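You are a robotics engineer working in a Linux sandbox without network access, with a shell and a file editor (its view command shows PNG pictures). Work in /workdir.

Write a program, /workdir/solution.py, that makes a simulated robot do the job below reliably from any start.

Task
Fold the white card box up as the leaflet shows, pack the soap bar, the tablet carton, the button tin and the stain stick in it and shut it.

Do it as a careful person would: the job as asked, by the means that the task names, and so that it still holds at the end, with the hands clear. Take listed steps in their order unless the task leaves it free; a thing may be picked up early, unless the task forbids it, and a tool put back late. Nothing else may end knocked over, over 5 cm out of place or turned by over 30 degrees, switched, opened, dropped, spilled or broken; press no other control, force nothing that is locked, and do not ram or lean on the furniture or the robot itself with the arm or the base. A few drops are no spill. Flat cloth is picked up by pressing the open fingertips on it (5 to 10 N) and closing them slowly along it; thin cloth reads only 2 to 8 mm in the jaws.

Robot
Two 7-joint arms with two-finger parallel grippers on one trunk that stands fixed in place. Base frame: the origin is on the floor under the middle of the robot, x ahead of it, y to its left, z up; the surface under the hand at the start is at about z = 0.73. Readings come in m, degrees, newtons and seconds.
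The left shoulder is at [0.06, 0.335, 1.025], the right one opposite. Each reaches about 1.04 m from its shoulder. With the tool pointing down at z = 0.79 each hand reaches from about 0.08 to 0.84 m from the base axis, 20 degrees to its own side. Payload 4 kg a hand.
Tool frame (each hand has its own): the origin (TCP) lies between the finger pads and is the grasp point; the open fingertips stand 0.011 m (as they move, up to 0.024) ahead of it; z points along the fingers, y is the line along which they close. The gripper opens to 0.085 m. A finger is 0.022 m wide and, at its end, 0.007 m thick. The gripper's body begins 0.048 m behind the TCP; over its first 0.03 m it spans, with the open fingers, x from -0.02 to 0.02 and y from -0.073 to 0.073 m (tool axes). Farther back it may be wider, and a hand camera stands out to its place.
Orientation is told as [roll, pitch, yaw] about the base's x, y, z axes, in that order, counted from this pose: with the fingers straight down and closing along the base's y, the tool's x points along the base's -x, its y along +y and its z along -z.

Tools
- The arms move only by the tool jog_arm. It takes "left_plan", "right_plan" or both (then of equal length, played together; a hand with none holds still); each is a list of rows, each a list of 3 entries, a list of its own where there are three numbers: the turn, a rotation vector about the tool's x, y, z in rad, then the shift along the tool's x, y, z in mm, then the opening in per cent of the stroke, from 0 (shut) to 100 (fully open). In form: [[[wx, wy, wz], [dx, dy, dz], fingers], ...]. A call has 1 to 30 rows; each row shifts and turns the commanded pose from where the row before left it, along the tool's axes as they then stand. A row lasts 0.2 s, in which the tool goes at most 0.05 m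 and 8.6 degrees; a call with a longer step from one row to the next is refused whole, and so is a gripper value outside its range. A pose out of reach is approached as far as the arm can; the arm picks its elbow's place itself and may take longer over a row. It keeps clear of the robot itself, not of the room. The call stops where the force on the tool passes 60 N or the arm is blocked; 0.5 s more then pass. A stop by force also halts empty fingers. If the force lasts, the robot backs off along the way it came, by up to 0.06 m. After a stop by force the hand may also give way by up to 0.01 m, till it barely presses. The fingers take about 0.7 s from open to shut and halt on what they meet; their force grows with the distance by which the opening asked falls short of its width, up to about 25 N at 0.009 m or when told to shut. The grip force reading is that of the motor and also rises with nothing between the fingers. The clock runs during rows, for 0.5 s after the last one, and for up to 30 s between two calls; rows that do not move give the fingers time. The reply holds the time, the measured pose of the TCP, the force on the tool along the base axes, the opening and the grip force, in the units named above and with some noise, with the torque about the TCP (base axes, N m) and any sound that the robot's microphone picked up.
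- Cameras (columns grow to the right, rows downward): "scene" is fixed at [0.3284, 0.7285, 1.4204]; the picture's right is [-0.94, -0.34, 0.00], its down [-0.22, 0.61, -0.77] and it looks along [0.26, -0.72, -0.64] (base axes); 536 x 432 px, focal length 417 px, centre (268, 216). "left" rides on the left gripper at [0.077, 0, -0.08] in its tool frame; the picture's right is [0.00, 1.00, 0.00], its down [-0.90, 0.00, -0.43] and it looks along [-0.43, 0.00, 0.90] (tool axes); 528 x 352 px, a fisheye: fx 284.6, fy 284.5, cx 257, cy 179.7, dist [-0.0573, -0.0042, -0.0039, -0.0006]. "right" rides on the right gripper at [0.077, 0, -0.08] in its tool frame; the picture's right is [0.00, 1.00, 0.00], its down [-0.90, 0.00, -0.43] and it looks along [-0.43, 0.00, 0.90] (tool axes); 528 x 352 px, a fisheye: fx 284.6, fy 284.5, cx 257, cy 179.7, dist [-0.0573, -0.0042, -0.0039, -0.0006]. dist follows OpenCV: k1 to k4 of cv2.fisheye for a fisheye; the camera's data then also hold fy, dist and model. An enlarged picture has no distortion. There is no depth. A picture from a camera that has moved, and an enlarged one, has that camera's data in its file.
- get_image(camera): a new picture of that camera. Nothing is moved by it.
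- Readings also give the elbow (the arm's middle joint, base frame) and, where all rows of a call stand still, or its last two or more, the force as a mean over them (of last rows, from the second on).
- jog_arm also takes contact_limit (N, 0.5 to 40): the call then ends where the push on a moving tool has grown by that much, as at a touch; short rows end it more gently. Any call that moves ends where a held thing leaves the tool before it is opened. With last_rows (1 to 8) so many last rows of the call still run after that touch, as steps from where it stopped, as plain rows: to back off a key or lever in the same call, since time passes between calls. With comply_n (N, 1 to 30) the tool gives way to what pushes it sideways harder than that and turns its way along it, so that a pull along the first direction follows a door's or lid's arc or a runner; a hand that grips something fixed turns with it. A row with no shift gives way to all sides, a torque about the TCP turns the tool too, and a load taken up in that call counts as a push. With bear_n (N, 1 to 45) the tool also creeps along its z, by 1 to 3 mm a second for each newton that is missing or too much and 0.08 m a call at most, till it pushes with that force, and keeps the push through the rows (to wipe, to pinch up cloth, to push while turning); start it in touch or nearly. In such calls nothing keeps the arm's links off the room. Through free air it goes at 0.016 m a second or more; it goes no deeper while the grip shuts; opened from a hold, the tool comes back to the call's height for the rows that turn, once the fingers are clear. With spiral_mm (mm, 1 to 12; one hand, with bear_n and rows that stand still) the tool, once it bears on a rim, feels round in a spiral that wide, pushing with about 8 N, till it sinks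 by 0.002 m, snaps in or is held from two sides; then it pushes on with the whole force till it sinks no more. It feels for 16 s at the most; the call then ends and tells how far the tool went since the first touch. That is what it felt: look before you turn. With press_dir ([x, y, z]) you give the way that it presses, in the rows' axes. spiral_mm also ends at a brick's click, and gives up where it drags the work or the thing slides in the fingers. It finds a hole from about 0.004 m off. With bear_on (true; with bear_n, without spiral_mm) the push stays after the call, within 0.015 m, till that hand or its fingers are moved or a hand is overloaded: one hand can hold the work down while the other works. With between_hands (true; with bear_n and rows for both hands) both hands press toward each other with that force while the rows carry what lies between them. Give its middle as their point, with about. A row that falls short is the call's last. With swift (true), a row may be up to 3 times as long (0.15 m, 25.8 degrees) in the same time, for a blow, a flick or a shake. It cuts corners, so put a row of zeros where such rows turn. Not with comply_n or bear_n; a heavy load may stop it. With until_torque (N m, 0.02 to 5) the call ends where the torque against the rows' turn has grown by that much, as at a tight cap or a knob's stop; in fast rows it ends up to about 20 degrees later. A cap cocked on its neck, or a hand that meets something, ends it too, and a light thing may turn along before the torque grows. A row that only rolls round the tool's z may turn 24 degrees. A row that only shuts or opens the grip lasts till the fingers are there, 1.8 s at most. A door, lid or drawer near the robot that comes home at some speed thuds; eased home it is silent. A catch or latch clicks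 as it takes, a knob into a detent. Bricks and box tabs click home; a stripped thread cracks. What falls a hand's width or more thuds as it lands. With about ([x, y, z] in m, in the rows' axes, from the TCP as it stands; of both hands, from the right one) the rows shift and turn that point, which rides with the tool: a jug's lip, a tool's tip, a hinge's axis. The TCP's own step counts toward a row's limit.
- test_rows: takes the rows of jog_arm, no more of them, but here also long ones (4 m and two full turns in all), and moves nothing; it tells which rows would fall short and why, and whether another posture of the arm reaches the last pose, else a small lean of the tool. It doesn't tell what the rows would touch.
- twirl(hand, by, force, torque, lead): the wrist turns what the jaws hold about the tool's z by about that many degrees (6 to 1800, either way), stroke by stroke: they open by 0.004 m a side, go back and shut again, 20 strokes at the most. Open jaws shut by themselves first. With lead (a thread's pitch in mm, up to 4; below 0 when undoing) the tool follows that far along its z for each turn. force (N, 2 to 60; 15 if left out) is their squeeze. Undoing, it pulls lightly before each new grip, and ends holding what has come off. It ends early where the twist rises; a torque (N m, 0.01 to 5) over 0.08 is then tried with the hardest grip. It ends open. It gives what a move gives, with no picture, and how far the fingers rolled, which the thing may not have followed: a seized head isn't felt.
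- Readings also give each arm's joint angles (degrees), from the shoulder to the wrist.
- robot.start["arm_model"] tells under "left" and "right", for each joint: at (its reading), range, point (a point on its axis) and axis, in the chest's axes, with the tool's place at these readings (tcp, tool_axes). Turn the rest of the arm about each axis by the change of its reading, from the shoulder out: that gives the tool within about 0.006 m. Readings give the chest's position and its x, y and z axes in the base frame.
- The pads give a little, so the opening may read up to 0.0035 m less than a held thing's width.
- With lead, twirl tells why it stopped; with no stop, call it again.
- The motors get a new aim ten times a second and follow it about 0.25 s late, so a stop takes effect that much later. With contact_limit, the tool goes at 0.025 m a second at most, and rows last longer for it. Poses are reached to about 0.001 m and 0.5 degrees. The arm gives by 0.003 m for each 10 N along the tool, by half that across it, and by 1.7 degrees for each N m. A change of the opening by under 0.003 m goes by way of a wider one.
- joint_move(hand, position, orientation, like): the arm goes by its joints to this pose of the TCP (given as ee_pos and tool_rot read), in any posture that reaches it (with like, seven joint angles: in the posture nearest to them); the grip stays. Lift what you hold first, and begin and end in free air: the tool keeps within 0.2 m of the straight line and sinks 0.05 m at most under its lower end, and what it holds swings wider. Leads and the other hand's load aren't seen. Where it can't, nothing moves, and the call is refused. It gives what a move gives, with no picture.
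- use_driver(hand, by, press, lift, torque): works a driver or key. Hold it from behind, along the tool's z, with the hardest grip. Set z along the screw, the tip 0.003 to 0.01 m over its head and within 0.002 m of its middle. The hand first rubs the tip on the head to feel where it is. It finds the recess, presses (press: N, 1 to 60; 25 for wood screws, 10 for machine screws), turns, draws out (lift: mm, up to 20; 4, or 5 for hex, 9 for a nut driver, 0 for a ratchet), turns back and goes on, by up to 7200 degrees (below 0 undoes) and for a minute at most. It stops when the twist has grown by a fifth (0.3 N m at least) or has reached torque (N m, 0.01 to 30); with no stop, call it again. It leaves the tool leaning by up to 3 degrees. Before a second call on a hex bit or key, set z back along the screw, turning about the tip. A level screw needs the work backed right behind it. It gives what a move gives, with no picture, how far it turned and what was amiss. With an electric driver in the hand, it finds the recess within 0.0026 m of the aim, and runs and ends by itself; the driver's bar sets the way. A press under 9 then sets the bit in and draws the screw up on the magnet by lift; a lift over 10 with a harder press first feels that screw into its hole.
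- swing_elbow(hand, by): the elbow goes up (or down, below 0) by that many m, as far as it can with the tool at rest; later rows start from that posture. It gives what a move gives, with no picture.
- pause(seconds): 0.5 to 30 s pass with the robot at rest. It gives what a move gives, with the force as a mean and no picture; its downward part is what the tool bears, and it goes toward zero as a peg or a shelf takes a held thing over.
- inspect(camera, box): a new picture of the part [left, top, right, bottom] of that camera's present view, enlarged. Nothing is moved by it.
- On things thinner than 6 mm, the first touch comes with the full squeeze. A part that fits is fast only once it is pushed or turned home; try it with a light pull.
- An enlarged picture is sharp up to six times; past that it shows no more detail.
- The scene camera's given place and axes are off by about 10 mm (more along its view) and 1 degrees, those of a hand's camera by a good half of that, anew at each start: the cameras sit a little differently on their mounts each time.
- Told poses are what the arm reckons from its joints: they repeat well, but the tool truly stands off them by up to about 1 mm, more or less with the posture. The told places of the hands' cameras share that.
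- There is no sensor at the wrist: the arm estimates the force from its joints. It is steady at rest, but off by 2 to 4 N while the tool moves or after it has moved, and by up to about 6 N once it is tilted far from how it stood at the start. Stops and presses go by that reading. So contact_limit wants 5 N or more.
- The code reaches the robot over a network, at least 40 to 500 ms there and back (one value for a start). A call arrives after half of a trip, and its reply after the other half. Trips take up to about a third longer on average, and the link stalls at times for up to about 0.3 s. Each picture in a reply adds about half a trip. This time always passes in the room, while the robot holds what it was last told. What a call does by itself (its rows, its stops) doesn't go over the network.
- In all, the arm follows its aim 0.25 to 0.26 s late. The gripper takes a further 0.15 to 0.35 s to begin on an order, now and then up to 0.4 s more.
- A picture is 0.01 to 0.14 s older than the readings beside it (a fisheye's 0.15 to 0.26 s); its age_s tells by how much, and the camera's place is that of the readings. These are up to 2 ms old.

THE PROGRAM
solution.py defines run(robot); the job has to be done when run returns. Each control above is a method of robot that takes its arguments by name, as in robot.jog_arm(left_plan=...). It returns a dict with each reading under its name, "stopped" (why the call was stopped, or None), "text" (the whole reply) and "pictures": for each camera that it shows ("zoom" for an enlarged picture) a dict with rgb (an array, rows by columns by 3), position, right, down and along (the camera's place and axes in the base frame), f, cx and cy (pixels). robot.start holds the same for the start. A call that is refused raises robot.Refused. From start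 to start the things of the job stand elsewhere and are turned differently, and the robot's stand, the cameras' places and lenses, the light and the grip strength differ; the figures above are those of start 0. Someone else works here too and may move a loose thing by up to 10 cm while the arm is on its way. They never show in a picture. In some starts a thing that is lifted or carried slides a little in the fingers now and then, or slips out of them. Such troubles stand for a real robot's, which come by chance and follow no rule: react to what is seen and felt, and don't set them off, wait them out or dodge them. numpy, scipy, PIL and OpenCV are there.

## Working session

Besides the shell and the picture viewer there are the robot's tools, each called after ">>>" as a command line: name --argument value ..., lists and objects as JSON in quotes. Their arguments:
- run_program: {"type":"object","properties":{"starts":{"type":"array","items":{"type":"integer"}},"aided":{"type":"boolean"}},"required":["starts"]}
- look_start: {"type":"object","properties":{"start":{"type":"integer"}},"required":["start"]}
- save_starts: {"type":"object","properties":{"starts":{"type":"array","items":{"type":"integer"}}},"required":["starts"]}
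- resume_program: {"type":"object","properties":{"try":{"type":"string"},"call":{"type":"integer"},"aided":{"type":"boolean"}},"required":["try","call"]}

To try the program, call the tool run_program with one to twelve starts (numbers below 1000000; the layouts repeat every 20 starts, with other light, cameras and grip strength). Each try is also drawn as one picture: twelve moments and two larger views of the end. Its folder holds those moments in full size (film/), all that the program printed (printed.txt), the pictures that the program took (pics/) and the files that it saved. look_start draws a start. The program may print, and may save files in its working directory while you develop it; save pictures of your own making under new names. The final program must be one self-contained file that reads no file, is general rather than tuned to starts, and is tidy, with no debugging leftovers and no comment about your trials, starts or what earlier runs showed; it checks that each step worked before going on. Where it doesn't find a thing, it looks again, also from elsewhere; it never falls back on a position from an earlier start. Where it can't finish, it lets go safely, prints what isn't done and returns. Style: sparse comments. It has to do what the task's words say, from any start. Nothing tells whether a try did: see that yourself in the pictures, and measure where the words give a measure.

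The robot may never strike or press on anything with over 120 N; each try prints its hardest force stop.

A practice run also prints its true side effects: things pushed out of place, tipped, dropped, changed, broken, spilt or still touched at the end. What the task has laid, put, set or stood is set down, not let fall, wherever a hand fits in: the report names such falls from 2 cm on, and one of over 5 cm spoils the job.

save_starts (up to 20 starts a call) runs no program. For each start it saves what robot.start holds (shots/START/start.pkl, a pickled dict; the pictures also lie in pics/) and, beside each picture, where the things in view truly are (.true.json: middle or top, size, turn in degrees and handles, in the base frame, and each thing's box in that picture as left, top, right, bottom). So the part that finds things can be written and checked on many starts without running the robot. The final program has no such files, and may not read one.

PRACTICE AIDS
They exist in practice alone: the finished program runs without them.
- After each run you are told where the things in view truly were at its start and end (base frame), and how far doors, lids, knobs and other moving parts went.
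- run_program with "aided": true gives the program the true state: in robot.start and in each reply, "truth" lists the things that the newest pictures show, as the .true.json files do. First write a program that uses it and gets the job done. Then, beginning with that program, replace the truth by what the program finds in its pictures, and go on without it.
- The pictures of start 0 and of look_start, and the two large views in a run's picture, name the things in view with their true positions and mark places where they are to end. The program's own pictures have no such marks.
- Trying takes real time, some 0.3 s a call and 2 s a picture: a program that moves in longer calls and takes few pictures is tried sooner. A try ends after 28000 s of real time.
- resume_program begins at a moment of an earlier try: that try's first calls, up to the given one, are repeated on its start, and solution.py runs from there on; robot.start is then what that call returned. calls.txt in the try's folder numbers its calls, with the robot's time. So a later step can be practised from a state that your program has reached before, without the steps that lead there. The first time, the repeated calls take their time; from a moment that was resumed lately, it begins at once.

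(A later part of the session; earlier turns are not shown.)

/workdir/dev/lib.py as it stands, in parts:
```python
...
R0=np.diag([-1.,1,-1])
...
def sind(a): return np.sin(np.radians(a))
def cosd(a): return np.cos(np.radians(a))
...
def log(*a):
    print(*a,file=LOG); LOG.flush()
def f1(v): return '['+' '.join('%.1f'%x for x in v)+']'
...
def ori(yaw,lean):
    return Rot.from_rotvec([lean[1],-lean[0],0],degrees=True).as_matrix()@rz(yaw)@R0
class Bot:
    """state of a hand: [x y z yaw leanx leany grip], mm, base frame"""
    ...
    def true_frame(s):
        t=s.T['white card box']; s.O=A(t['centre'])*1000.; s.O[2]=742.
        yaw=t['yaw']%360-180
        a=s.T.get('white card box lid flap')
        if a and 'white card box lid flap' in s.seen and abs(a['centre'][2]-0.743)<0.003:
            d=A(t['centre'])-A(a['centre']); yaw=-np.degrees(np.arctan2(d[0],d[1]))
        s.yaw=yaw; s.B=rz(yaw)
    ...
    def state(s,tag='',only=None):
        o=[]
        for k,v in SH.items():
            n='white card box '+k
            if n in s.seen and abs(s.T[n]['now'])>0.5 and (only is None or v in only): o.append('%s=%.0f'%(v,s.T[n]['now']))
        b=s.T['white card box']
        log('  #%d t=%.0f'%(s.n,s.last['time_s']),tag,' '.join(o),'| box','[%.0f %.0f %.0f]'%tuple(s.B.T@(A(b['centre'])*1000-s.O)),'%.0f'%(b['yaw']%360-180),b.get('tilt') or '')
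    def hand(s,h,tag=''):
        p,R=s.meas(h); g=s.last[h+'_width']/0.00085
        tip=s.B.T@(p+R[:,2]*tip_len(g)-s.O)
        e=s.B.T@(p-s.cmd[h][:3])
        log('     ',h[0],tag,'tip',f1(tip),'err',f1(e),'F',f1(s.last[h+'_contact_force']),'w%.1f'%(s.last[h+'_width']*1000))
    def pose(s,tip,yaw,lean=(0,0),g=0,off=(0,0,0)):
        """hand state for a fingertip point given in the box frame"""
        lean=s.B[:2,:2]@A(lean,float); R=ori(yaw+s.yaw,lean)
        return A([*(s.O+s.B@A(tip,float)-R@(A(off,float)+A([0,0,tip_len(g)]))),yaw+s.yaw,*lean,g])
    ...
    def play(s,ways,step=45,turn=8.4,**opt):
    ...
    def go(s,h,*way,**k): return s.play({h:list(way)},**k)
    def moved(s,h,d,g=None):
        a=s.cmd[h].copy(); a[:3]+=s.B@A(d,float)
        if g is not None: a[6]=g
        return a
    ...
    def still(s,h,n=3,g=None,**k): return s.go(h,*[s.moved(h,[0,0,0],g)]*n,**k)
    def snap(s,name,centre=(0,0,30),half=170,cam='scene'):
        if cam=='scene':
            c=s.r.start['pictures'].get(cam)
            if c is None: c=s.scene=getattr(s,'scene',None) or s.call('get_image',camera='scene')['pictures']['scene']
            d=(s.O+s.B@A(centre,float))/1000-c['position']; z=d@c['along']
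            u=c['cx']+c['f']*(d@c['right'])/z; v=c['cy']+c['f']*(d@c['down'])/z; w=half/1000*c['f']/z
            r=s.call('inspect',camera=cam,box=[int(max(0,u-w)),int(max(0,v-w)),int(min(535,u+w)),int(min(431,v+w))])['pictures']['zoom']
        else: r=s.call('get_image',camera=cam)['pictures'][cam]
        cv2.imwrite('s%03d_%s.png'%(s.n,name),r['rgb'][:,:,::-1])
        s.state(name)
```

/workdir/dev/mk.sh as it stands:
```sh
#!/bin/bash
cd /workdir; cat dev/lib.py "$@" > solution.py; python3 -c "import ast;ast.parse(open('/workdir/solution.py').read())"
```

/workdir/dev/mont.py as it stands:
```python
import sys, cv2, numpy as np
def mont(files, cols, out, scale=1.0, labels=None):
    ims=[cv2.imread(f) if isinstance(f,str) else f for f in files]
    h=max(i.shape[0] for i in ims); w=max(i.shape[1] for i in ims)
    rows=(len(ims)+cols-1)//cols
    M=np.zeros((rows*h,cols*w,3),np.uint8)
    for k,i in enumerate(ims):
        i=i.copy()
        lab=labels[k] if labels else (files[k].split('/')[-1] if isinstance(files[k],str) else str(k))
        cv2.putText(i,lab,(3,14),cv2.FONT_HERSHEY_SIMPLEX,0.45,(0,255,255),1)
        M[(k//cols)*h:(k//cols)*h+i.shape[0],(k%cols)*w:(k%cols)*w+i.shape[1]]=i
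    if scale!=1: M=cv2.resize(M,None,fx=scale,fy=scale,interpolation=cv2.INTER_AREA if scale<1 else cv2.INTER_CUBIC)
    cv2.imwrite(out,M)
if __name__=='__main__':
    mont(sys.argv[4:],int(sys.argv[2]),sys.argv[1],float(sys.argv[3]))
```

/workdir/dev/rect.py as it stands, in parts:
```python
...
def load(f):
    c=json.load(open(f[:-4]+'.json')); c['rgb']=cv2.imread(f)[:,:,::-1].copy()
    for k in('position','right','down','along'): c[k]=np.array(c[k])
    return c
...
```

```bash
cd /workdir; cat > dev/sim.py <<'E'
"""my own rough planning model of the blank and grippers (same API as the robot)"""
import numpy as np, mujoco, pickle, json, glob, cv2, sys, os
from scipy.spatial.transform import Rotation as Rot
A=np.array; R0=np.diag([-1.,1,-1]); W='/workdir/'
def tip_len(g):
    s=(g*0.85/2-5)/57.15
    return 24-57.15*(1-np.sqrt(1-s*s))
def rect(x0,x1,y0,y1): return [(x0,y0),(x1,y0),(x1,y1),(x0,y1)]
PAN={'base':(None,None,None,rect(-95,95,-85,85),0,'')}
for t,s,n in(('N',-1,'right'),('F',1,'left')):
    m=lambda P:[(s*x,y) for x,y in P]
    PAN['s'+t]=('base',(s*96.5,0),(0,-s,0),m(rect(96.5,150,-85,85)),167,n+' side')
    for e,k,w in(('ef',1,'front'),('eb',-1,'back')):
        PAN[e+t]=('s'+t,(0,k*83.5),(k,0,0),m([(98.5,k*83.5),(149,k*83.5),(149,k*123),(139,k*143),(98.5,k*143)]),51,n+' '+w+' ear')
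PAN['fw']=('base',(0,86.5),(1,0,0),rect(-98,98,86.5,139.5),196,'front wall')
PAN['wt']=('fw',(0,139.5),(1,0,0),rect(-95,95,139.5,146.5),190,'wall top')
PAN['iw']=('wt',(0,146.5),(1,0,0),[(-94,146.5),(94,146.5),(91,197.5),(-91,197.5)],188,'inner wall')
PAN['bw']=('base',(0,-86.5),(-1,0,0),rect(-97,97,-139.5,-86.5),194,'back wall')
PAN['lid']=('bw',(0,-139.5),(-1,0,0),rect(-93,93,-302.5,-139.5),186,'lid')
for t,s,n in(('N',-1,'right'),('F',1,'left')):
    PAN['w'+t]=('lid',(s*92,0),(0,-s,0),[(s*x,y) for x,y in[(92,-143),(109,-149),(121,-159),(131,-175),(137,-196),(137,-282),(92,-299)]],156,n+' lid wing')
PAN['flap']=('lid',(0,-302.5),(-1,0,0),[(-90,-302.5),(90,-302.5),(79,-347.5),(-79,-347.5)],180,'lid flap')
ITEMS={'soap bar':(.1,.5,.1),'tablet carton':(.1,.2,.8),'button tin':(.8,.1,.1),'stain stick':(.9,.8,.1)}
def st(v): return ' '.join('%.6g'%x for x in np.ravel(v))
def layout(n):
    T={}
    for f in glob.glob(W+f'shots/{n%20}/pics/*.true.json'):
        for t in json.load(open(f))['things']: T[t['name']]=t
    return T
def build(T,mu):
    ms=[]
    def mesh(name,V): ms.append(f'<mesh name="{name}" vertex="{st(A(V)/1000)}"/>')
    def body(k):
        p,h,ax,P,L,_=PAN[k]
        mesh(k,[(x,y,z) for x,y in P for z in(0,3)])
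        j='' if p is None else f'<joint name="{k}" pos="{h[0]/1000} {h[1]/1000} .0015" axis="{st(ax)}" stiffness="{.27*L/167}" damping="{.004*L/167}" armature="2e-5" frictionloss="{.025*L/167}" range="-60 {100 if k in("wt","iw") else 175}"/>'
        return ('' if p is None else f'<body name="{k}">')+j+f'<geom name="{k}" type="mesh" mesh="{k}" density="190" rgba=".9 .88 .85 1" friction="{mu}"/>'+''.join(body(c) for c in PAN if PAN[c][0]==k)+('' if p is None else '</body>')
    c=A(T['white card box']['centre']); x=f'<body name="base" pos="{c[0]} {c[1]} .742"><freejoint/>{body("base")}</body>'
    x+=f'<geom name="board" type="box" size=".165 .44 .006" pos="{c[0]} {c[1]-.072} .736" rgba=".7 .5 .3 1" friction=".28" priority="1"/><geom name="table" type="box" size=".4 .9 .02" pos="{c[0]+.21} 0 .71" rgba=".5 .55 .5 1"/>'
    x+=f'<geom name="leaflet" type="box" size=".003 .21 .15" pos="{c[0]+.21+.15*.5} {c[1]} {.73+.15*.866}" euler="0 30 0" rgba="1 1 1 .0"/>'
    for k,col in ITEMS.items():
        t=T[k]; x+=f'<body name="{k}" pos="{st(t["centre"])}" euler="0 0 {t["yaw"]}"><freejoint/><geom name="{k}" type="box" size="{st(A(t["size"])/2)}" mass=".04" rgba="{st(col)} 1" friction=".4"/></body>'
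    for s in(1,-1):
        mesh(f'pad{s}',[(a*w,s*y,z) for a in(1,-1) for w,y,z in[(9,0,0),(9,4,0),(11,7,-3),(11,0,-3),(11,7.5,-19),(11,0,-19)]])
        mesh(f'up{s}',[(a*11,s*y,z) for a in(1,-1) for y,z in[(7.5,-19),(0,-19),(12,-37),(0,-37)]])
        mesh(f'fol{s}',[(a*13,s*y,z) for a in(1,-1) for y,z in[(12,-37),(32,-51),(30,-58),(10,-52),(2,-38)]])
    for h,ct,ca in(('left',2,5),('right',4,3)):
        g=lambda n,a,col='.2 .2 .22': f'<geom name="{h}_{n}" {a} contype="{ct}" conaffinity="{ca}" mass=".01" rgba="{col} 1" friction=".6" priority="2"/>'
        bx=lambda n,x0,x1,y,z0,z1,col='.2 .2 .22': g(n,f'type="box" size="{st(A([x1-x0,2*y,z1-z0])/2000)}" pos="{st(A([x1+x0,0,z1+z0])/2000)}"',col)
        x+=f'<body name="{h}" gravcomp="1"><inertial pos="0 0 0" mass="1.5" diaginertia=".01 .01 .01"/>'+''.join(f'<joint name="{h}{i}" type="slide" axis="{st(np.eye(3)[i])}" stiffness="1700" damping="90"/>' for i in range(3))+f'<joint name="{h}R" type="ball" stiffness="33" damping="1"/>'
        x+=bx('palm',-20,20,38,-80,-48)+bx('palm2',-32,32,44,-105,-80)+g('cyl','type="cylinder" size=".04 .03" pos="0 0 -.135"')+g('wrist','type="capsule" size=".046 .07" pos="0 0 -.24"','.8 .8 .8')
        x+=bx('cam',64,102,16,-122,-80,'.3 .1 .1')+bx('stalk',30,70,12,-125,-105)+bx('xbox',-62,-25,23,-130,-86)+bx('vis',30,76,46,-192,-148,'.8 .8 .8')
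        for s in(1,-1):
            for n,sz in(('cou','.013 .006 .024'),('spr','.019 .005 .028'),('drv','.02 .006 .016')): x+=g(f'{n}{s}',f'type="box" size="{sz}" pos="0.001 0.01 -.07" euler="10 0 0"')
        for s in(1,-1):
            x+=f'<body name="{h}f{s}" gravcomp="1"><joint name="{h}y{s}" type="slide" axis="0 {s} 0" damping="60" armature=".3"/><joint name="{h}z{s}" type="slide" axis="0 0 1" stiffness="20000" damping="100" armature=".3"/>'+''.join(g(f'{n}{s}',f'type="mesh" mesh="{n}{s}"','.1 .3 .4') for n in('pad','up','fol'))+'</body>'
        x+='</body>'
    eq=''.join(f'<joint joint1="{h}y1" joint2="{h}y-1" solref=".003 1" solimp=".99 .999 .001"/>' for h in('left','right'))+''.join(f'<joint name="L{k}" joint1="{k}" polycoef="1.5708 0 0 0 0" active="false" solref=".004 1" solimp=".99 .999 .001"/>' for k in('fw','wt','iw'))
    act=''.join(f'<position joint="{h}y1" kp="11000" forcerange="-50 50"/>' for h in('left','right'))
    return f'<mujoco><option timestep=".001" integrator="implicitfast" cone="elliptic" impratio="10"><flag midphase="disable"/></option><default><geom solref=".003 1" solimp=".97 .995 .0005"/></default><asset>{"".join(ms)}</asset><worldbody>{x}</worldbody><equality>{eq}</equality><actuator>{act}</actuator></mujoco>'
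class Arm:
    def __init__(s,m,q):
        s.at=np.radians(m['at']); s.lo,s.hi=np.radians(m['range']).T; s.P=A(m['point'])+[0,0,1.025]; s.U=A(m['axis']); s.tcp=A(m['tcp'])+[0,0,1.025]; s.R=A(m['tool_axes']).T; s.q=np.radians(q); s.q0=s.q.copy()
    def fk(s,q):
        R=np.eye(3); t=np.zeros(3); P=[];U=[]
        Rs=Rot.from_rotvec(s.U*(q-s.at)[:,None]).as_matrix()
        for i in range(7):
            P.append(R@s.P[i]+t); U.append(R@s.U[i]); t=t+R@(s.P[i]-Rs[i]@s.P[i]); R=R@Rs[i]
        return R@s.tcp+t,R@s.R,A(P),A(U)
    def ik(s,p,R):
        q=s.q.copy()
        for it in range(25):
            a,B,P,U=s.fk(q); e=np.r_[p-a,0.3*Rot.from_matrix(R@B.T).as_rotvec()]
            if np.linalg.norm(e)<2e-4 and it>1: break
            J=np.r_[np.cross(U,a-P).T,0.3*U.T]; J[:,((q<=s.lo)&(J.T@e<0))|((q>=s.hi)&(J.T@e>0))]=0
            Ji=J.T@np.linalg.inv(J@J.T+2e-4*np.eye(6))
            n=(s.q0-q)*[.05,.05,.05,0,.05,0,0]*(it<2)-(np.maximum(0,q-s.hi+.3)+np.minimum(0,q-s.lo-.3))*.3*(it<3)
            q=np.clip(q+Ji@e+n-Ji@J@n,s.lo,s.hi)
        s.q=q; s.pts=P; return np.linalg.norm(e)
class Robot:
    class Refused(Exception): pass
    def __init__(s,n,mu=.35):
        s.T=layout(n); s.m=m=mujoco.MjModel.from_xml_string(build(s.T,mu)); s.d=d=mujoco.MjData(m)
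        s0=pickle.load(open(W+f'shots/{n%20}/start.pkl','rb')); s.cmd={}; s.arm={}; s.warn=set(); s.n=0; s.sound=''
        s.H=[k for k in PAN if k!='base']; s.ha=A([m.joint(k).qposadr[0] for k in s.H]); s.qa={}
        for h in('left','right'):
            s.cmd[h]=[A(s0[h+'_ee_pos']),Rot.from_euler('xyz',s0[h+'_tool_rot'],degrees=True).as_matrix()@R0,100.]
            s.arm[h]=Arm(s0['arm_model'][h],s0[h+'_joint angles']); a=s.qa[h]=m.joint(h+'0').qposadr[0]
            d.qpos[a+7]=d.qpos[a+9]=.0425; s.aim(h,*s.cmd[h]); d.qpos[a:a+7]=m.qpos_spring[a:a+7]; d.qpos[a+8]=d.qpos[a+10]=.01
        s.g={'left':100.,'right':100.}
        s.run({},.1); s.start=dict(s0,**s.read())
    def aim(s,h,p,R,g):
        m,d,a=s.m,s.d,s.qa[h]; m.qpos_spring[a:a+3]=p; m.qpos_spring[a+3:a+7]=Rot.from_matrix(R).as_quat()[[3,0,1,2]]
        d.ctrl[int(h=='right')]=g*.000425-(.005 if g<.5 else 0)*min(1,abs(d.qpos[a+7])/.001)
        w=max(0,d.qpos[a+7]*1000); t=tip_len(min(100,w/.425)); m.qpos_spring[[a+8,a+10]]=t/1000
        f=A([w+26,t-53]); k=A([56+w*.15,-66-w*.62]);
        for sg in(1,-1):
            for n,p0,p1 in(('cou',f,k),('spr',A([w+8,t-45]),A([13,-82])),('drv',k,A([30,-88]))):
                G=m.geom(f'{h}_{n}{sg}'); c=(p0+p1)/2000; v=p0-p1; an=np.arctan2(-sg*v[0],v[1]); G.pos[:]=0,sg*c[0],c[1]; G.quat[:]=np.cos(an/2),np.sin(an/2),0,0
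    def force(s,h):
        a=s.qa[h]; return (s.d.qpos[a:a+3]-s.m.qpos_spring[a:a+3])*1700
    def run(s,tg,T,limit=None):
        m,d=s.m,s.d; n=max(1,round(T/.01)); old={h:list(s.cmd[h]) for h in tg}
        rv={h:Rot.from_matrix(old[h][1].T@tg[h][1]).as_rotvec() for h in tg}
        for i in range(1,n+1):
            for h in s.cmd:
                if h in tg: s.cmd[h]=[old[h][0]+(tg[h][0]-old[h][0])*i/n,old[h][1]@Rot.from_rotvec(rv[h]*i/n).as_matrix(),tg[h][2]]
                s.gq=getattr(s,'gq',{'left':[100.]*20,'right':[100.]*20}); s.gq[h].append(s.cmd[h][2])
                s.g[h]+=np.clip(s.gq[h].pop(0)-s.g[h],-1.45,1.45); s.aim(h,s.cmd[h][0],s.cmd[h][1],s.g[h])
            mujoco.mj_step(m,d,10)
            q=np.degrees(d.qpos[s.ha]); r=np.degrees(m.qpos_spring[s.ha])
            r=np.where(q>r+10,np.maximum(r,.66*q-9),np.minimum(r,q+30)); m.qpos_spring[s.ha]=np.radians(r)
            an=dict(zip(s.H,q))
            if not d.eq_active[2] and an['fw']>86 and an['fw']+an['wt']+an['iw']>266 and an['wt']+an['iw']>176: d.eq_active[2:5]=1; s.sound='sound: click'
            if i%5==0:
                for c in d.contact:
                    a,b=m.geom(c.geom1).name,m.geom(c.geom2).name
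                    hs=[x for x in(a,b) if x.startswith(('left_','right_'))]
                    if len(hs)==2 or (hs and (not any(k in hs[0] for k in('pad','up')) or 'leaflet' in(a,b) or 'table' in(a,b))): s.warn.add(a+'~'+b)
            for h in tg:
                if np.linalg.norm(s.force(h))>60+ (np.linalg.norm(tg[h][0]-old[h][0])/T*90): return 'force'
                if limit and np.linalg.norm(s.force(h)-s.f0[h])>limit+2: return 'contact'
    def read(s,stop=None):
        d,m=s.d,s.m; r={'stopped':stop,'time_s':d.time,'text':'\n'.join(filter(None,['time_s',s.sound]+(['WARN '+' '.join(sorted(s.warn))] if s.warn else [])))}; s.warn=set(); s.sound=''
        for h in s.cmd:
            b=d.body(h); r[h+'_ee_pos']=b.xpos.tolist(); r[h+'_tool_rot']=Rot.from_matrix(b.xmat.reshape(3,3)@R0).as_euler('xyz',degrees=True).tolist()
            r[h+'_contact_force']=s.force(h).tolist(); r[h+'_width']=2*d.qpos[s.qa[h]+7]; r[h+'_joint angles']=np.degrees(s.arm[h].q).tolist(); r[h+'_grip_force']=-d.actuator_force[int(h=='right')]/2; r[h+'_ft_torque']=[0,0,0]
        tr=[]
        for k in['base']+list(ITEMS):
            b=d.body(k); R=b.xmat.reshape(3,3); tr.append(dict(name='white card box' if k=='base' else k,centre=b.xpos.tolist(),yaw=np.degrees(np.arctan2(R[1,0],R[0,0]))+180*(k=='base'),tilt=round(np.degrees(np.arccos(min(1,R[2,2])))),size=s.T.get(k,{}).get('size')))
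        for k,a in zip(s.H,s.ha):
            b=d.body(k); tr.append(dict(name='white card box '+PAN[k][5],now=np.degrees(d.qpos[a]),centre=(b.xpos+b.xmat.reshape(3,3)@np.r_[np.mean(PAN[k][3],0),1.5]/1000).tolist()))
        tr.append(dict(name='laundry kit board',centre=m.geom('board').pos.tolist(),yaw=-90))
        r['truth']=tr; return r
    def jog_arm(s,left_plan=None,right_plan=None,contact_limit=None,**k):
        pl={h:p for h,p in(('left',left_plan),('right',right_plan)) if p}; stop=None; s.f0={h:s.force(h) for h in pl}
        for i in range(len(next(iter(pl.values())))):
            tg={}; T=.2
            for h in pl:
                w,dp,g=pl[h][i]; p,R,_=s.cmd[h]
                if np.linalg.norm(dp)>50.01 or np.linalg.norm(w)>np.radians(24.01 if abs(w[0])+abs(w[1])<1e-4 else 8.61): raise s.Refused('long row')
                tg[h]=[p+R@A(dp)/1000,R@Rot.from_rotvec(w).as_matrix(),g]
                if contact_limit: T=max(T,np.linalg.norm(dp)/25)
                if abs(g-s.g[h])>3 and all(np.linalg.norm(np.r_[pl[x][i][0],pl[x][i][1]])<1e-6 for x in pl): T=max(T,.25+abs(g-s.g[h])/145)
                e=s.arm[h].ik(*tg[h][:2])
                if e>.002: s.warn.add('REACH-'+h+str([j+1 for j in range(7) if not s.arm[h].lo[j]+.01<s.arm[h].q[j]<s.arm[h].hi[j]-.01]))
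            if all(hasattr(a,'pts') for a in s.arm.values()):
                u=np.linspace(0,1,8)[:,None]; L,Rr=[a.pts[3]*u+a.pts[5]*(1-u) for a in s.arm.values()]
                if np.linalg.norm(L[:,None]-Rr,axis=2).min()<.13: s.warn.add('FOREARMS')
            stop=s.run(tg,T,contact_limit)
            if stop: break
        s.run({},.4); return s.read(stop)
    def pause(s,seconds): s.run({},min(seconds,1)); return s.read()
    def view(s,eye,at,half,n=300):
        m,d=s.m,s.d; z=A(at)-eye; L=np.linalg.norm(z); z/=L; x=np.cross(z,[0,0,1.]); x/=np.linalg.norm(x); y=np.cross(z,x)
        u=np.linspace(-1,1,n)*half/L; V=z+u[None,:,None]*x+u[:,None,None]*y; V/=np.linalg.norm(V,axis=2,keepdims=True)
        gid=np.zeros(n*n,np.int32); dist=np.zeros(n*n); N=np.zeros(n*n*3)
        mujoco.mj_multiRay(m,d,A(eye,float),V.ravel(),None,1,-1,gid,dist,N,n*n,10.)
        sh=.55+.45*np.abs(N.reshape(-1,3)@A([.3,.5,.81])); im=(m.geom_rgba[gid,:3]*sh[:,None]*255*(gid>=0)[:,None]).reshape(n,n,3)
        G=gid.reshape(n,n); im[1:][G[1:]!=G[:-1]]*=.6; im[:,1:][G[:,1:]!=G[:,:-1]]*=.6
        return im.astype(np.uint8)
if __name__=='__main__':
    src=''.join(open(f).read() for f in sys.argv[2].split(','))
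    os.makedirs('/tmp/loc'+sys.argv[1],exist_ok=True); os.chdir('/tmp/loc'+sys.argv[1]); os.system('rm -f *.png')
    ns={'LOCAL':sys.argv[3:]}; exec(src,ns); r=Robot(int(sys.argv[1]),float(os.environ.get('MU',.35)))
    try: ns['run'](r)
    finally: print(open('log.txt').read())
E
python3 - <<'E'
import re
s=open('/workdir/dev/lib.py').read()
s=s.replace("""        if cam=='scene':
            c=s.r.start""","""        if hasattr(s.r,'view'):
            at=(s.O+s.B@A(centre,float))/1000; r={'rgb':s.r.view(at+A(eye),at,half/1000)}
        elif cam=='scene':
            c=s.r.start""").replace("half=170,cam='scene'","half=170,cam='scene',eye=(-.9,.35,.6)")
open('/workdir/dev/lib.py','w').write(s)
E
cat > dev/loc.sh <<'E'
#!/bin/bash
# loc.sh start files [args]
cd /workdir; n=$1; f=$2; shift 2
python3 dev/sim.py $n $f "$@"
fs=$(ls /tmp/loc$n/s[0-9]*.png 2>/dev/null); [ -n "$fs" ] && python3 dev/mont.py v/a.png ${COLS:-4} 1 $fs
E
chmod +x dev/loc.sh; time dev/loc.sh 8 dev/lib.py,dev/e3.py 2>&1 | tail -40
```

```text
  #0 t=0 start  | box [0 0 -0] 0 
      r  tip [-34.3 -60.1 3.9] err [-0.3 0.0 13.4] F [-0.6 0.0 22.8] w-8.6
  #2 t=8   | box [-34 0 0] 0 
  #4 t=11  sN=36 efN=-2 | box [1 -0 0] -0 
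      l  tip [-129.8 34.9 32.6] err [-2.1 -0.0 0.6] F [-3.6 -0.1 1.0] w-10.0
  #5 t=12 at 60 sN=61 efN=-1 | box [2 -0 0] -0 
      l  tip [-145.4 34.9 5.0] err [-0.4 -0.0 0.1] F [-0.6 -0.1 0.1] w-10.0
  #6 t=13 released sN=34 efN=1 | box [2 -0 0] -0 
      l  tip [-111.3 35.0 36.2] err [-2.3 0.0 -1.6] F [-4.0 0.0 -2.7] w-10.0
  #7 t=14 at 90 sN=82 | box [2 0 0] -1 
      l  tip [-137.8 34.9 23.2] err [-0.3 -0.0 0.1] F [-0.5 -0.1 0.1] w-10.0
  #8 t=15 released sN=49 | box [2 0 0] -1 
      l  tip [-102.0 35.1 35.8] err [-2.9 0.1 -1.2] F [-5.0 0.2 -2.0] w-9.9
  #9 t=16 at 105 sN=94 | box [3 0 0] -1 
      l  tip [-130.7 34.9 30.2] err [-0.3 -0.1 0.1] F [-0.5 -0.1 0.1] w-10.0
  #10 t=16 released sN=58 | box [3 0 0] -1 
      l  tip [-93.3 35.2 33.3] err [-3.5 0.2 -0.2] F [-6.0 0.3 -0.4] w-10.0
  #11 t=17 at 120 sN=105 | box [4 0 0] -2 
      l  tip [-122.2 34.9 35.1] err [-0.4 -0.1 0.1] F [-0.7 -0.2 0.1] w-10.0
  #12 t=18 released sN=66 | box [4 0 0] -2 
  #13 t=19  sN=66 | box [4 0 0] -2 
  #14 t=20  sN=66 | box [4 0 0] -2 
      l  tip [-86.5 35.3 30.5] err [-4.9 0.3 2.7] F [-8.3 0.5 4.7] w-10.0
  #15 t=21 at 135 sN=112 efN=-3 ebN=-4 | box [7 -0 0] -3 
  #15 t=21 up sN=112 efN=-3 ebN=-4 | box [7 -0 0] -3 
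      l  tip [-112.7 34.8 37.6] err [-0.5 -0.1 -0.0] F [-0.9 -0.2 -0.0] w-10.0
  #16 t=22 released sN=74 | box [7 -0 0] -3 
      l  tip [-82.1 35.6 26.9] err [-6.8 0.7 6.8] F [-11.6 1.1 11.5] w-10.0
  #17 t=23 at 150 sN=115 efN=-6 ebN=-7 | box [10 -1 0] -4 
      l  tip [-103.2 35.0 37.3] err [-0.9 0.0 -0.3] F [-1.5 0.0 -0.5] w-10.0
  #18 t=24 released sN=80 | box [10 -1 0] -4 

real	0m4.419s
user	0m4.494s
sys	0m0.096s
```

```bash
cd /workdir; python3 - <<'E'
s=open('dev/sim.py').read()
s=s.replace('axis="0 {s} 0" damping="60"','axis="0 {s} 0" range="0 .043" solreflimit=".003 1" solimplimit=".99 .999 .001" damping="60"')
s=s.replace("m([(98.5,k*83.5),(149,k*83.5),(149,k*123),(139,k*143),(98.5,k*143)])","m([(100.2,k*83.5),(149,k*83.5),(149,k*123),(139,k*143),(100.2,k*143)])")
open('dev/sim.py','w').write(s)
E
cat > dev/st.py <<'E'
WRIST=333.
def lean_for(b,h,tip,lean):
    """the nearest lean at which the arm reaches this point of the box frame"""
    S=A([60,335 if h=='left' else -335,1025.]); lean=A(lean,float)
    for _ in range(40):
        w=b.O+b.B@A(tip,float)-ori(0,lean)[:,2]*WRIST-S
        if np.linalg.norm(w)<722: break
        lean+=w[:2]/np.hypot(*w[:2])
    return lean
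def holder(b,h,x,y,z):
    return b.pose([x,y,z],-180,(0,20)) if h=='right' else b.pose([x,y,z],180,(0,-20))
def drag(b,dx):
    for _ in range(3):
        e=dx-(b.O[0]-b.T['laundry kit board']['centre'][0]*1000)
        log('drag',round(e,1))
        if abs(e)<2.5: break
        k=np.sign(e)
        b.go('right',holder(b,'right',0,-50,-3))
        b.go('right',holder(b,'right',e+4*k,-50,-3),holder(b,'right',e,-50,-3),step=8); b.hand('right')
        b.true_frame()
    b.go('right',holder(b,'right',0,-50,6),holder(b,'right',0,-50,-13))
def side(b,s,top=147):
    t=lean_for(b,'left',[s*165,45,-9],(12 if s<0 else -6,-5)); yaw=180 if s<0 else 0
    log('lean',f1(t))
    def P(a,r,dx=0,dz=0):
        return b.pose([s*(96.5+r*cosd(a)+1.5*sind(a)+dx),45,1.5+r*sind(a)-1.5*cosd(a)+dz],yaw,t,0,(11,0,0))
    b.go('left',P(0,54,8,75)); b.go('left',P(0,54,8,10),P(0,54,7,-9),step=30)
    b.go('left',*[P(a,54,dx,-9) for a,dx in((0,-5),(10,-7),(20,-7),(35,-6))],step=6); b.state('lifted'); b.hand('left')
    b.go('left',*[P(a,38) for a in(60,90,110,130,top)],step=12); b.state('over'); b.hand('left')
    b.go('left',P(110,42),P(80,50,4),P(80,50,4,40),step=25); b.state('side')
    b.true_frame()
def ear(b,s,e,top=140):
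    h='left' if e>0 else 'right'; yaw=180 if e>0 else -180; r=40
    def P(a,z=22,gap=0):
        n=A([-s*cosd(a),-e*sind(a)]); u=A([-s*sind(a),e*cosd(a)])
        p=A([s*99,e*83.5])+u*r-n*(1.5+gap+11*abs(n[0])+9*abs(n[1]))
        return b.pose([*p,z],yaw,(0,-e*4))
    b.go(h,P(0,80,10)); b.go(h,P(0,22,10),step=30)
    b.go(h,*[P(a) for a in range(0,top+1,20)],step=14); b.state('over'); b.hand(h)
    b.go(h,P(110),P(80,22,4),P(80,80,4),step=30); b.state('ear')
def tray(b):
    b.play({'right':[holder(b,'right',0,-50,80)],'left':[b.pose([-180,60,120],180,(12,-5))]})
    b.go('right',holder(b,'right',0,-50,8))
    drag(b,-23); side(b,-1)
    drag(b,23); side(b,1)
    b.snap('sides')
    ear(b,1,1); ear(b,-1,1)
    b.play({'right':[holder(b,'right',0,-50,90)],'left':[b.moved('left',[0,0,20])]})
    b.true_frame()
    b.go('left',holder(b,'left',0,45,90),holder(b,'left',0,45,8)); b.go('left',holder(b,'left',0,45,-5))
    ear(b,1,-1); ear(b,-1,-1)
    b.go('left',holder(b,'left',0,45,100)); b.true_frame()
    b.snap('ears')
def chain(b):
    G=lambda z,g,roll=0: b.pose([-98,0,z],-90,(0,6),g)
    F=lambda y,z,t,x=-55: b.pose([x,y,z],90,(0,-t),0,(11,0,0))
    log('camera dir',f1(ori(90,(0,0))[:,0]),f1(ori(-90,(0,0))[:,0]))
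    b.play({'right':[G(90,40)],'left':[F(230,110,35)]})
    b.go('right',G(25,40)); b.still('right',1,0); b.hand('right')
    a=b.moved('right',[0,-5,22]); a[5]+=9
    b.go('right',a,step=8); b.state('lifted'); log(b.T['white card box inner wall']['centre']); b.snap('lift',eye=(-.9,0.1,.1),half=300)
def run(robot):
    b=Bot(robot); b.true_frame(); b.state('start')
    tray(b); chain(b)
E
time dev/loc.sh 1 dev/lib.py,dev/st.py 2>&1 | cut -c1-220 | tail -70
```

```text
  #0 t=0 start  | box [0 0 -0] 0 
drag -23.0
      r  tip [-24.2 -49.8 3.9] err [-1.2 0.1 6.9] F [-2.0 0.2 11.7] w-0.0
drag 1.2
lean [12.0 -5.0]
   !! None ['WARN table~left_pad-1']
  #8 t=13 lifted sN=35 | box [1 -0 0] -0 
      l  tip [-149.1 44.9 20.4] err [-2.7 0.0 0.5] F [-4.6 0.0 0.8] w0.0
  #9 t=15 over sN=137 efN=-1 ebN=-1 | box [1 -0 0] -0 
      l  tip [-78.0 44.6 25.9] err [-1.8 -0.3 4.7] F [-3.1 -0.6 8.1] w-0.0
  #10 t=17 side sN=81 | box [1 -0 0] -0 
drag 45.9
      r  tip [47.1 -49.8 3.9] err [1.2 0.1 6.9] F [2.0 0.2 11.7] w-0.0
drag -1.5
lean [6.5 -8.5]
  #16 t=29 lifted sN=81 sF=35 | box [-2 -1 0] 0 
      l  tip [149.9 45.6 24.4] err [3.3 0.5 0.9] F [5.6 0.9 1.6] w0.0
  #17 t=31 over sN=81 sF=134 efF=-1 | box [-3 -1 0] 0 
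      l  tip [77.9 44.7 29.0] err [1.5 -0.4 4.3] F [2.5 -0.8 7.4] w-0.0
  #18 t=33 side sN=81 sF=80 | box [-3 -1 0] 0 
  #18 t=33 sides sN=81 sF=80 | box [0 0 0] 0 
  #21 t=41 over sN=81 sF=79 efF=134 | box [0 0 0] 0 
      l  tip [60.7 64.0 22.6] err [-0.5 1.0 0.6] F [-0.9 1.7 1.0] w-0.0
   !! None ['WARN efF~left_fol1']
  #22 t=43 ear sN=81 sF=80 efF=80 | box [0 0 0] 0 
  #25 t=48 over sN=80 sF=80 efN=135 efF=80 | box [0 0 0] 0 
      l  tip [-60.7 64.0 22.5] err [0.6 1.0 0.5] F [1.0 1.8 0.9] w-0.0
   !! None ['WARN efN~left_fol1']
  #26 t=49 ear sN=81 sF=80 efN=80 efF=80 | box [0 0 0] 0 
  #32 t=57 over sN=81 sF=80 efN=80 efF=80 ebF=134 | box [0 0 0] 0 
      r  tip [60.8 -64.1 22.5] err [-0.4 -1.1 0.5] F [-0.7 -1.9 0.8] w-0.0
   !! None ['WARN ebF~right_fol-1']
  #33 t=58 ear sN=81 sF=80 efN=80 efF=80 ebF=80 | box [0 0 0] 0 
  #36 t=63 over sN=81 sF=80 efN=80 efF=80 ebN=135 ebF=80 | box [0 0 0] 0 
      r  tip [-60.8 -64.1 22.5] err [0.5 -1.2 0.5] F [0.8 -1.9 0.8] w-0.0
   !! None ['WARN ebN~right_fol-1']
  #37 t=64 ear sN=81 sF=80 efN=80 efF=80 ebN=80 ebF=80 | box [-0 0 0] 0 
  #38 t=65 ears sN=81 sF=80 efN=80 efF=80 ebN=80 ebF=80 | box [0 0 0] 0 
camera dir [-0.0 -1.0 0.0] [-0.0 1.0 0.0]
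      r  tip [-97.9 0.1 24.1] err [0.1 -0.0 0.2] F [0.1 -0.0 0.4] w3.0
  #42 t=71 lifted sN=88 sF=80 efN=80 efF=80 ebN=80 ebF=80 fw=-1 bw=5 lid=3 wF=2 | box [-2 3 20] 1 9
[0.6180950488561346, 0.2242411494088225, 0.7871958713245474]
  #42 t=71 lift sN=88 sF=80 efN=80 efF=80 ebN=80 ebF=80 fw=-1 bw=5 lid=3 wF=2 | box [-2 3 20] 1 9

real	0m21.109s
user	0m16.430s
sys	0m0.314s
```

View /workdir/v/a.png

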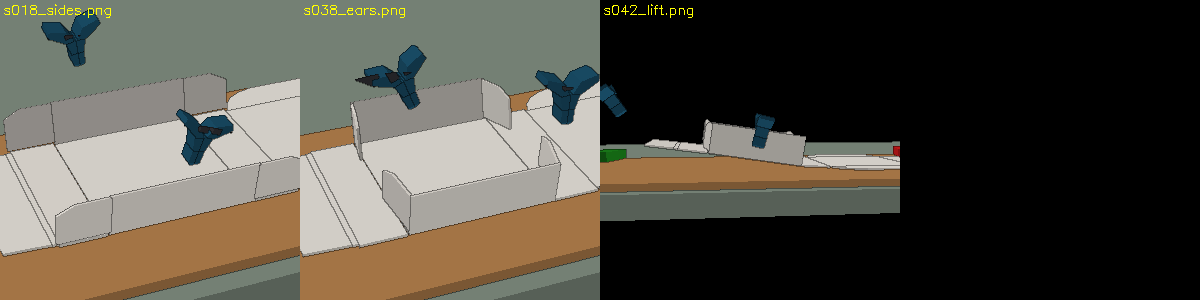

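```bash
cd /workdir; python3 - <<'E'
s=open('dev/sim.py').read()
s=s.replace("x+=bx('palm',-20","x+='<body gravcomp=\"1\">'+bx('palm',-20").replace("-192,-148,'.8 .8 .8')\n","-192,-148,'.8 .8 .8')+'</body>'\n")
s=s.replace("x+=g(f'{n}{s}',f'type=\"box\" size=\"{sz}\" pos=\"0.001 0.01 -.07\" euler=\"10 0 0\"')","x+=f'<body name=\"{h}_{n}{s}\" gravcomp=\"1\" pos=\"0.001 0.01 -.07\" euler=\"10 0 0\">'+g(f'{n}{s}',f'type=\"box\" size=\"{sz}\"')+'</body>'")
s=s.replace("G=m.geom(f'{h}_{n}{sg}')","G=m.body(f'{h}_{n}{sg}')")
open('dev/sim.py','w').write(s)
s=open('dev/st.py').read()
s=s.replace("P(0,54,7,-9)","P(0,54,7,-7)").replace("P(a,54,dx,-9)","P(a,54,dx,-7)").replace("P(110),P(80,22,4),P(80,80,4)","P(110),P(72,22,4),P(72,80,4)").replace("top=147","top=150").replace("for a in range(0,top+1,20)","for a in np.linspace(0,top,8)").replace("top=140","top=146")
s=s[:s.index('def chain')]+'''def chain(b):
    G=lambda z,g: b.pose([-97,-30,z],-270,(0,12),g)
    F=lambda y,z,t=30: b.pose([-45,y,z],90,(0,-t),0,(11,0,0))
    def E(a,d=24):
        return F(86.5+112*cosd(a)-d*sind(30),1.5+112*sind(a)-d*cosd(30))
    b.play({'right':[G(90,40)],'left':[F(235,110)]})
    b.go('right',G(24,40)); b.go('right',G(22,0)); b.still('right',1); b.hand('right')
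    a=b.moved('right',[0,-4,16]); a[5]+=9
    b.go('right',a,step=8); b.state('lifted'); log(b.T['white card box inner wall']['centre'])
    b.go('left',F(215,18),F(180,18),step=30); b.snap('lift',eye=(-.9,0.1,.1),half=250)
    b.play({'left':[E(24),E(30),E(36)],'right':[(a+G(22,0))/2,G(22,0),G(17,0)]}); b.state('down')
    b.go('left',E(50),E(65),F(100,84),F(82,82),F(72,80),step=14); b.state('up'); b.hand('left'); b.snap('up')
    b.go('left',F(120,80),F(165,75),F(175,130),step=30); b.state('rest')
    def P(y,z,g=100): return b.pose([0,y,z],180,(0,0),g,(0,g*.425,0))
    b.go('left',P(175,130),P(172,72))
    b.go('left',P(130,80),P(84,82),P(50,76),P(36,58),P(40,38),step=14); b.state('flat'); b.hand('left'); b.snap('over')
    b.go('left',P(42,36,55)); b.state('caught')
    for y,z in((52,26),(64,20),(74,18)):
        b.go('left',P(y,z,(88.5-y)/.85),step=6); b.state('in'); b.hand('left')
    b.go('left',b.pose([0,83,18],180,(0,0),0)); b.still('left',2); b.state('pinched'); b.hand('left'); b.snap('pinched')
    b.go('left',b.pose([0,83,18],180,(0,0),60)); b.still('left',2); b.state('free'); b.snap('free')
def run(robot):
    b=Bot(robot); b.true_frame(); b.state('start')
    tray(b); chain(b)
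'''
open('dev/st.py','w').write(s)
E
time dev/loc.sh 1 dev/lib.py,dev/st.py 2>&1 | cut -c1-220 | sed -n '/ ears /,$p;/WARN/p' | uniq
```

```text
   !! None ['WARN efF~left_fol1']
   !! None ['WARN efN~left_fol1']
   !! None ['WARN ebF~right_fol-1']
   !! None ['WARN ebN~right_fol-1']
  #38 t=66 ears sN=82 sF=81 efN=84 efF=84 ebN=84 ebF=84 | box [0 0 0] 1 
      r  tip [-97.0 -30.0 22.0] err [0.0 -0.0 0.1] F [0.0 -0.0 0.2] w2.9
  #43 t=72 lifted sN=88 sF=81 efN=84 efF=84 ebN=84 ebF=84 fw=-1 bw=5 lid=3 wF=1 | box [-0 3 19] 1 9
[0.6183524144317334, 0.2243448276757614, 0.7866555835163029]
   !! None ['WARN iw~left_fol1']
  #44 t=74 lift sN=88 sF=81 efN=84 efF=84 ebN=84 ebF=84 fw=-1 bw=5 lid=3 wF=2 | box [-0 2 19] 1 9
  #45 t=75 down sN=90 sF=81 efN=85 efF=84 ebN=84 ebF=84 fw=26 wt=10 iw=9 | box [-0 -0 0] 1 
  #46 t=77 up sN=90 sF=80 efN=89 efF=87 ebN=84 ebF=84 fw=77 wt=36 iw=25 | box [-0 -1 0] 1 
      l  tip [-45.3 82.8 75.8] err [-0.3 1.3 1.3] F [-0.5 2.2 2.3] w0.0
  #46 t=77 up sN=90 sF=80 efN=89 efF=87 ebN=84 ebF=84 fw=77 wt=36 iw=25 | box [-0 -1 0] 1 
  #47 t=79 rest sN=90 sF=81 efN=87 efF=84 ebN=84 ebF=84 fw=41 wt=14 iw=8 | box [-0 -1 0] 1 
  #49 t=86 flat sN=90 sF=88 efN=90 efF=90 ebN=84 ebF=84 fw=86 wt=64 iw=55 | box [-0 -1 0] 0 
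      l  tip [-0.2 82.6 40.1] err [-0.2 0.2 2.1] F [-0.3 0.3 3.6] w85.0
  #49 t=86 over sN=90 sF=88 efN=90 efF=90 ebN=84 ebF=84 fw=86 wt=64 iw=55 | box [-0 -1 0] 0 
  #50 t=87 caught sN=90 sF=81 efN=90 efF=89 ebN=84 ebF=84 fw=84 wt=33 iw=27 | box [-0 -2 0] 0 
   !! None ['WARN left_spr1~iw']
  #51 t=87 in sN=90 sF=81 efN=89 efF=87 ebN=84 ebF=84 fw=78 wt=20 iw=42 | box [-0 -3 0] 0 
      l  tip [0.1 74.7 34.6] err [-0.1 4.2 7.8] F [-0.2 7.1 13.3] w42.6
   !! None ['WARN left_palm~iw left_spr1~iw']
  #52 t=88 in sN=90 sF=81 efN=89 efF=87 ebN=84 ebF=84 fw=76 wt=17 iw=27 | box [-1 -4 0] 0 
      l  tip [-0.1 82.4 33.5] err [-0.2 5.9 13.2] F [-0.4 10.0 22.4] w29.0
   !! None ['WARN left_palm~iw left_spr1~iw']
  #53 t=89 in sN=90 sF=81 efN=89 efF=86 ebN=84 ebF=84 fw=73 wt=18 iw=21 | box [-1 -5 0] 0 
      l  tip [-0.1 89.2 35.1] err [-0.2 7.7 17.0] F [-0.4 13.1 28.8] w19.9
   !! None ['WARN left_palm~iw left_spr1~iw']
  #55 t=90 pinched sN=90 sF=81 efN=90 efF=88 ebN=84 ebF=84 fw=83 wt=8 iw=6 | box [-1 -5 0] 0 
      l  tip [-0.6 87.2 39.7] err [-0.6 4.2 21.9] F [-1.1 7.1 37.2] w4.8
  #55 t=90 pinched sN=90 sF=81 efN=90 efF=88 ebN=84 ebF=84 fw=83 wt=8 iw=6 | box [-1 -5 0] 0 
   !! None ['WARN left_palm~iw left_spr1~iw']
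   !! None ['WARN left_palm~iw']
  #57 t=92 free sN=90 sF=81 efN=88 efF=84 ebN=84 ebF=84 fw=54 wt=38 iw=36 | box [-1 -5 0] 0 

real	0m24.850s
user	0m22.407s
sys	0m0.272s
```

View /workdir/v/a.png

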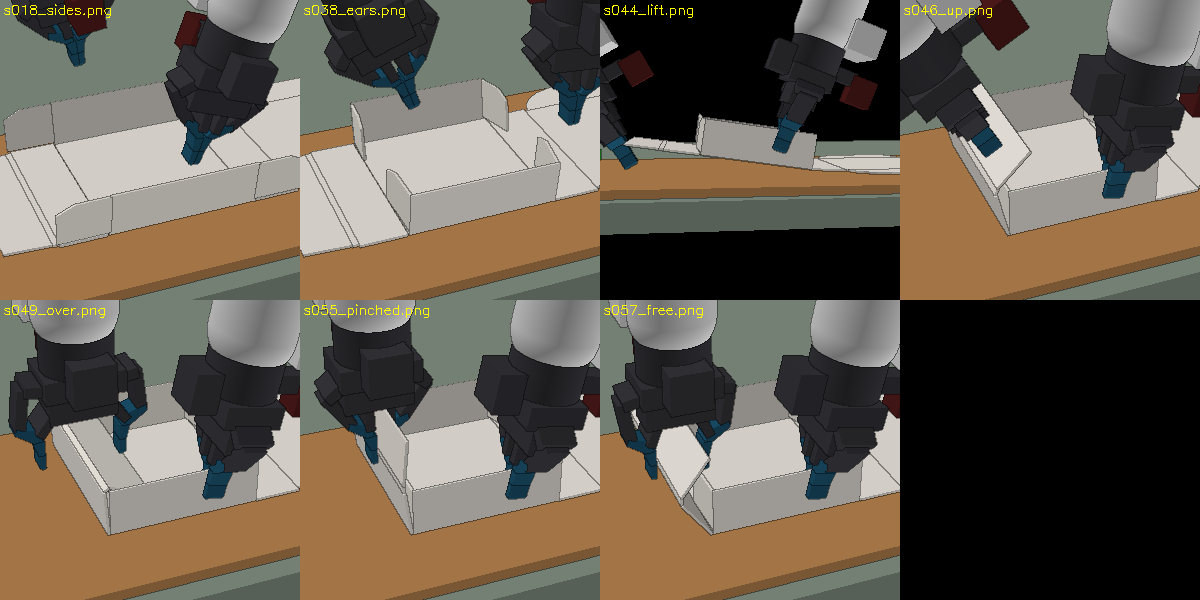

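```bash
cd /workdir; python3 - <<'E'
s=open('dev/st.py').read()
a=s.index("    def P(y,z,g=100)"); e=s.index("    b.go('left',b.pose([0,83,18],180,(0,0),0))")
s=s[:a]+'''    def P(y,z,gap=52): return b.pose([5,y,z],180,(0,0),gap/.85,(0,gap/2,0))
    b.go('left',P(175,130),P(172,72))
    b.go('left',P(130,78),P(88,78),P(62,72),P(53,58),P(54,44),step=14); b.state('flat'); b.hand('left'); b.snap('over')
    b.go('left',P(55,40,36)); b.state('caught')
    for y,z in((61,29),(69,22),(76,20)):
        b.go('left',P(y,z,89-y),step=6); b.state('in'); b.hand('left')
'''+s[e:].replace('[0,83,18]','[5,83,20]')
s=s.replace("F(215,18),F(180,18)","F(220,18),F(186,16)").replace("P(72,22,4),P(72,80,4)","P(72,22,8),P(72,80,8)").replace("def P(a,z=22,gap=0)","def P(a,z=24,gap=0)").replace(",22,",",24,")
open('dev/st.py','w').write(s)
E
time dev/loc.sh 1 dev/lib.py,dev/st.py 2>&1 | cut -c1-220 | sed -n '/ rest /,$p;/WARN/p' | uniq
```

```text
  #47 t=79 rest sN=90 sF=81 efN=87 efF=83 ebN=84 ebF=83 fw=41 wt=14 iw=8 | box [-0 -0 0] 1 
  #49 t=86 flat sN=90 sF=88 efN=90 efF=90 ebN=84 ebF=83 fw=86 wt=66 iw=51 | box [-0 -2 0] 0 
      l  tip [4.9 80.3 47.1] err [-0.1 0.4 3.1] F [-0.3 0.6 5.3] w51.9
  #49 t=86 over sN=90 sF=88 efN=90 efF=90 ebN=84 ebF=83 fw=86 wt=66 iw=51 | box [-0 -2 0] 0 
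  #50 t=86 caught sN=90 sF=88 efN=90 efF=90 ebN=84 ebF=83 fw=86 wt=64 iw=59 | box [-0 -0 0] 1 
  #51 t=87 in sN=90 sF=90 efN=90 efF=90 ebN=84 ebF=83 fw=87 wt=72 iw=72 | box [-0 -0 0] 1 
      l  tip [4.6 75.3 32.4] err [-0.4 0.4 3.3] F [-0.7 0.6 5.6] w29.8
  #52 t=88 in sN=90 sF=90 efN=90 efF=90 ebN=84 ebF=83 fw=88 wt=74 iw=86 | box [-0 0 0] 1 
      l  tip [4.6 78.8 25.8] err [-0.4 -0.1 3.7] F [-0.7 -0.2 6.3] w21.9
  #53 t=88 in sN=90 sF=90 efN=90 efF=90 ebN=84 ebF=83 fw=89 wt=73 iw=98 | box [-1 1 0] 1 
      l  tip [4.5 81.8 23.1] err [-0.5 -0.5 3.0] F [-0.8 -0.9 5.1] w15.5
   !! None ['sound: click']
  #55 t=90 pinched sN=90 sF=90 efN=90 efF=90 ebN=84 ebF=83 fw=90 wt=90 iw=90 | box [-0 0 0] 1 
      l  tip [4.8 83.3 21.8] err [-0.2 0.3 2.0] F [-0.3 0.5 3.4] w9.9
  #55 t=90 pinched sN=90 sF=90 efN=90 efF=90 ebN=84 ebF=83 fw=90 wt=90 iw=90 | box [-0 0 0] 1 
  #57 t=91 free sN=90 sF=90 efN=90 efF=90 ebN=84 ebF=83 fw=90 wt=90 iw=90 | box [-1 0 0] 1 

real	0m22.581s
user	0m21.465s
sys	0m0.165s
```

```bash
cd /workdir; dev/mk.sh dev/st.py
```

```text
(no output)
```

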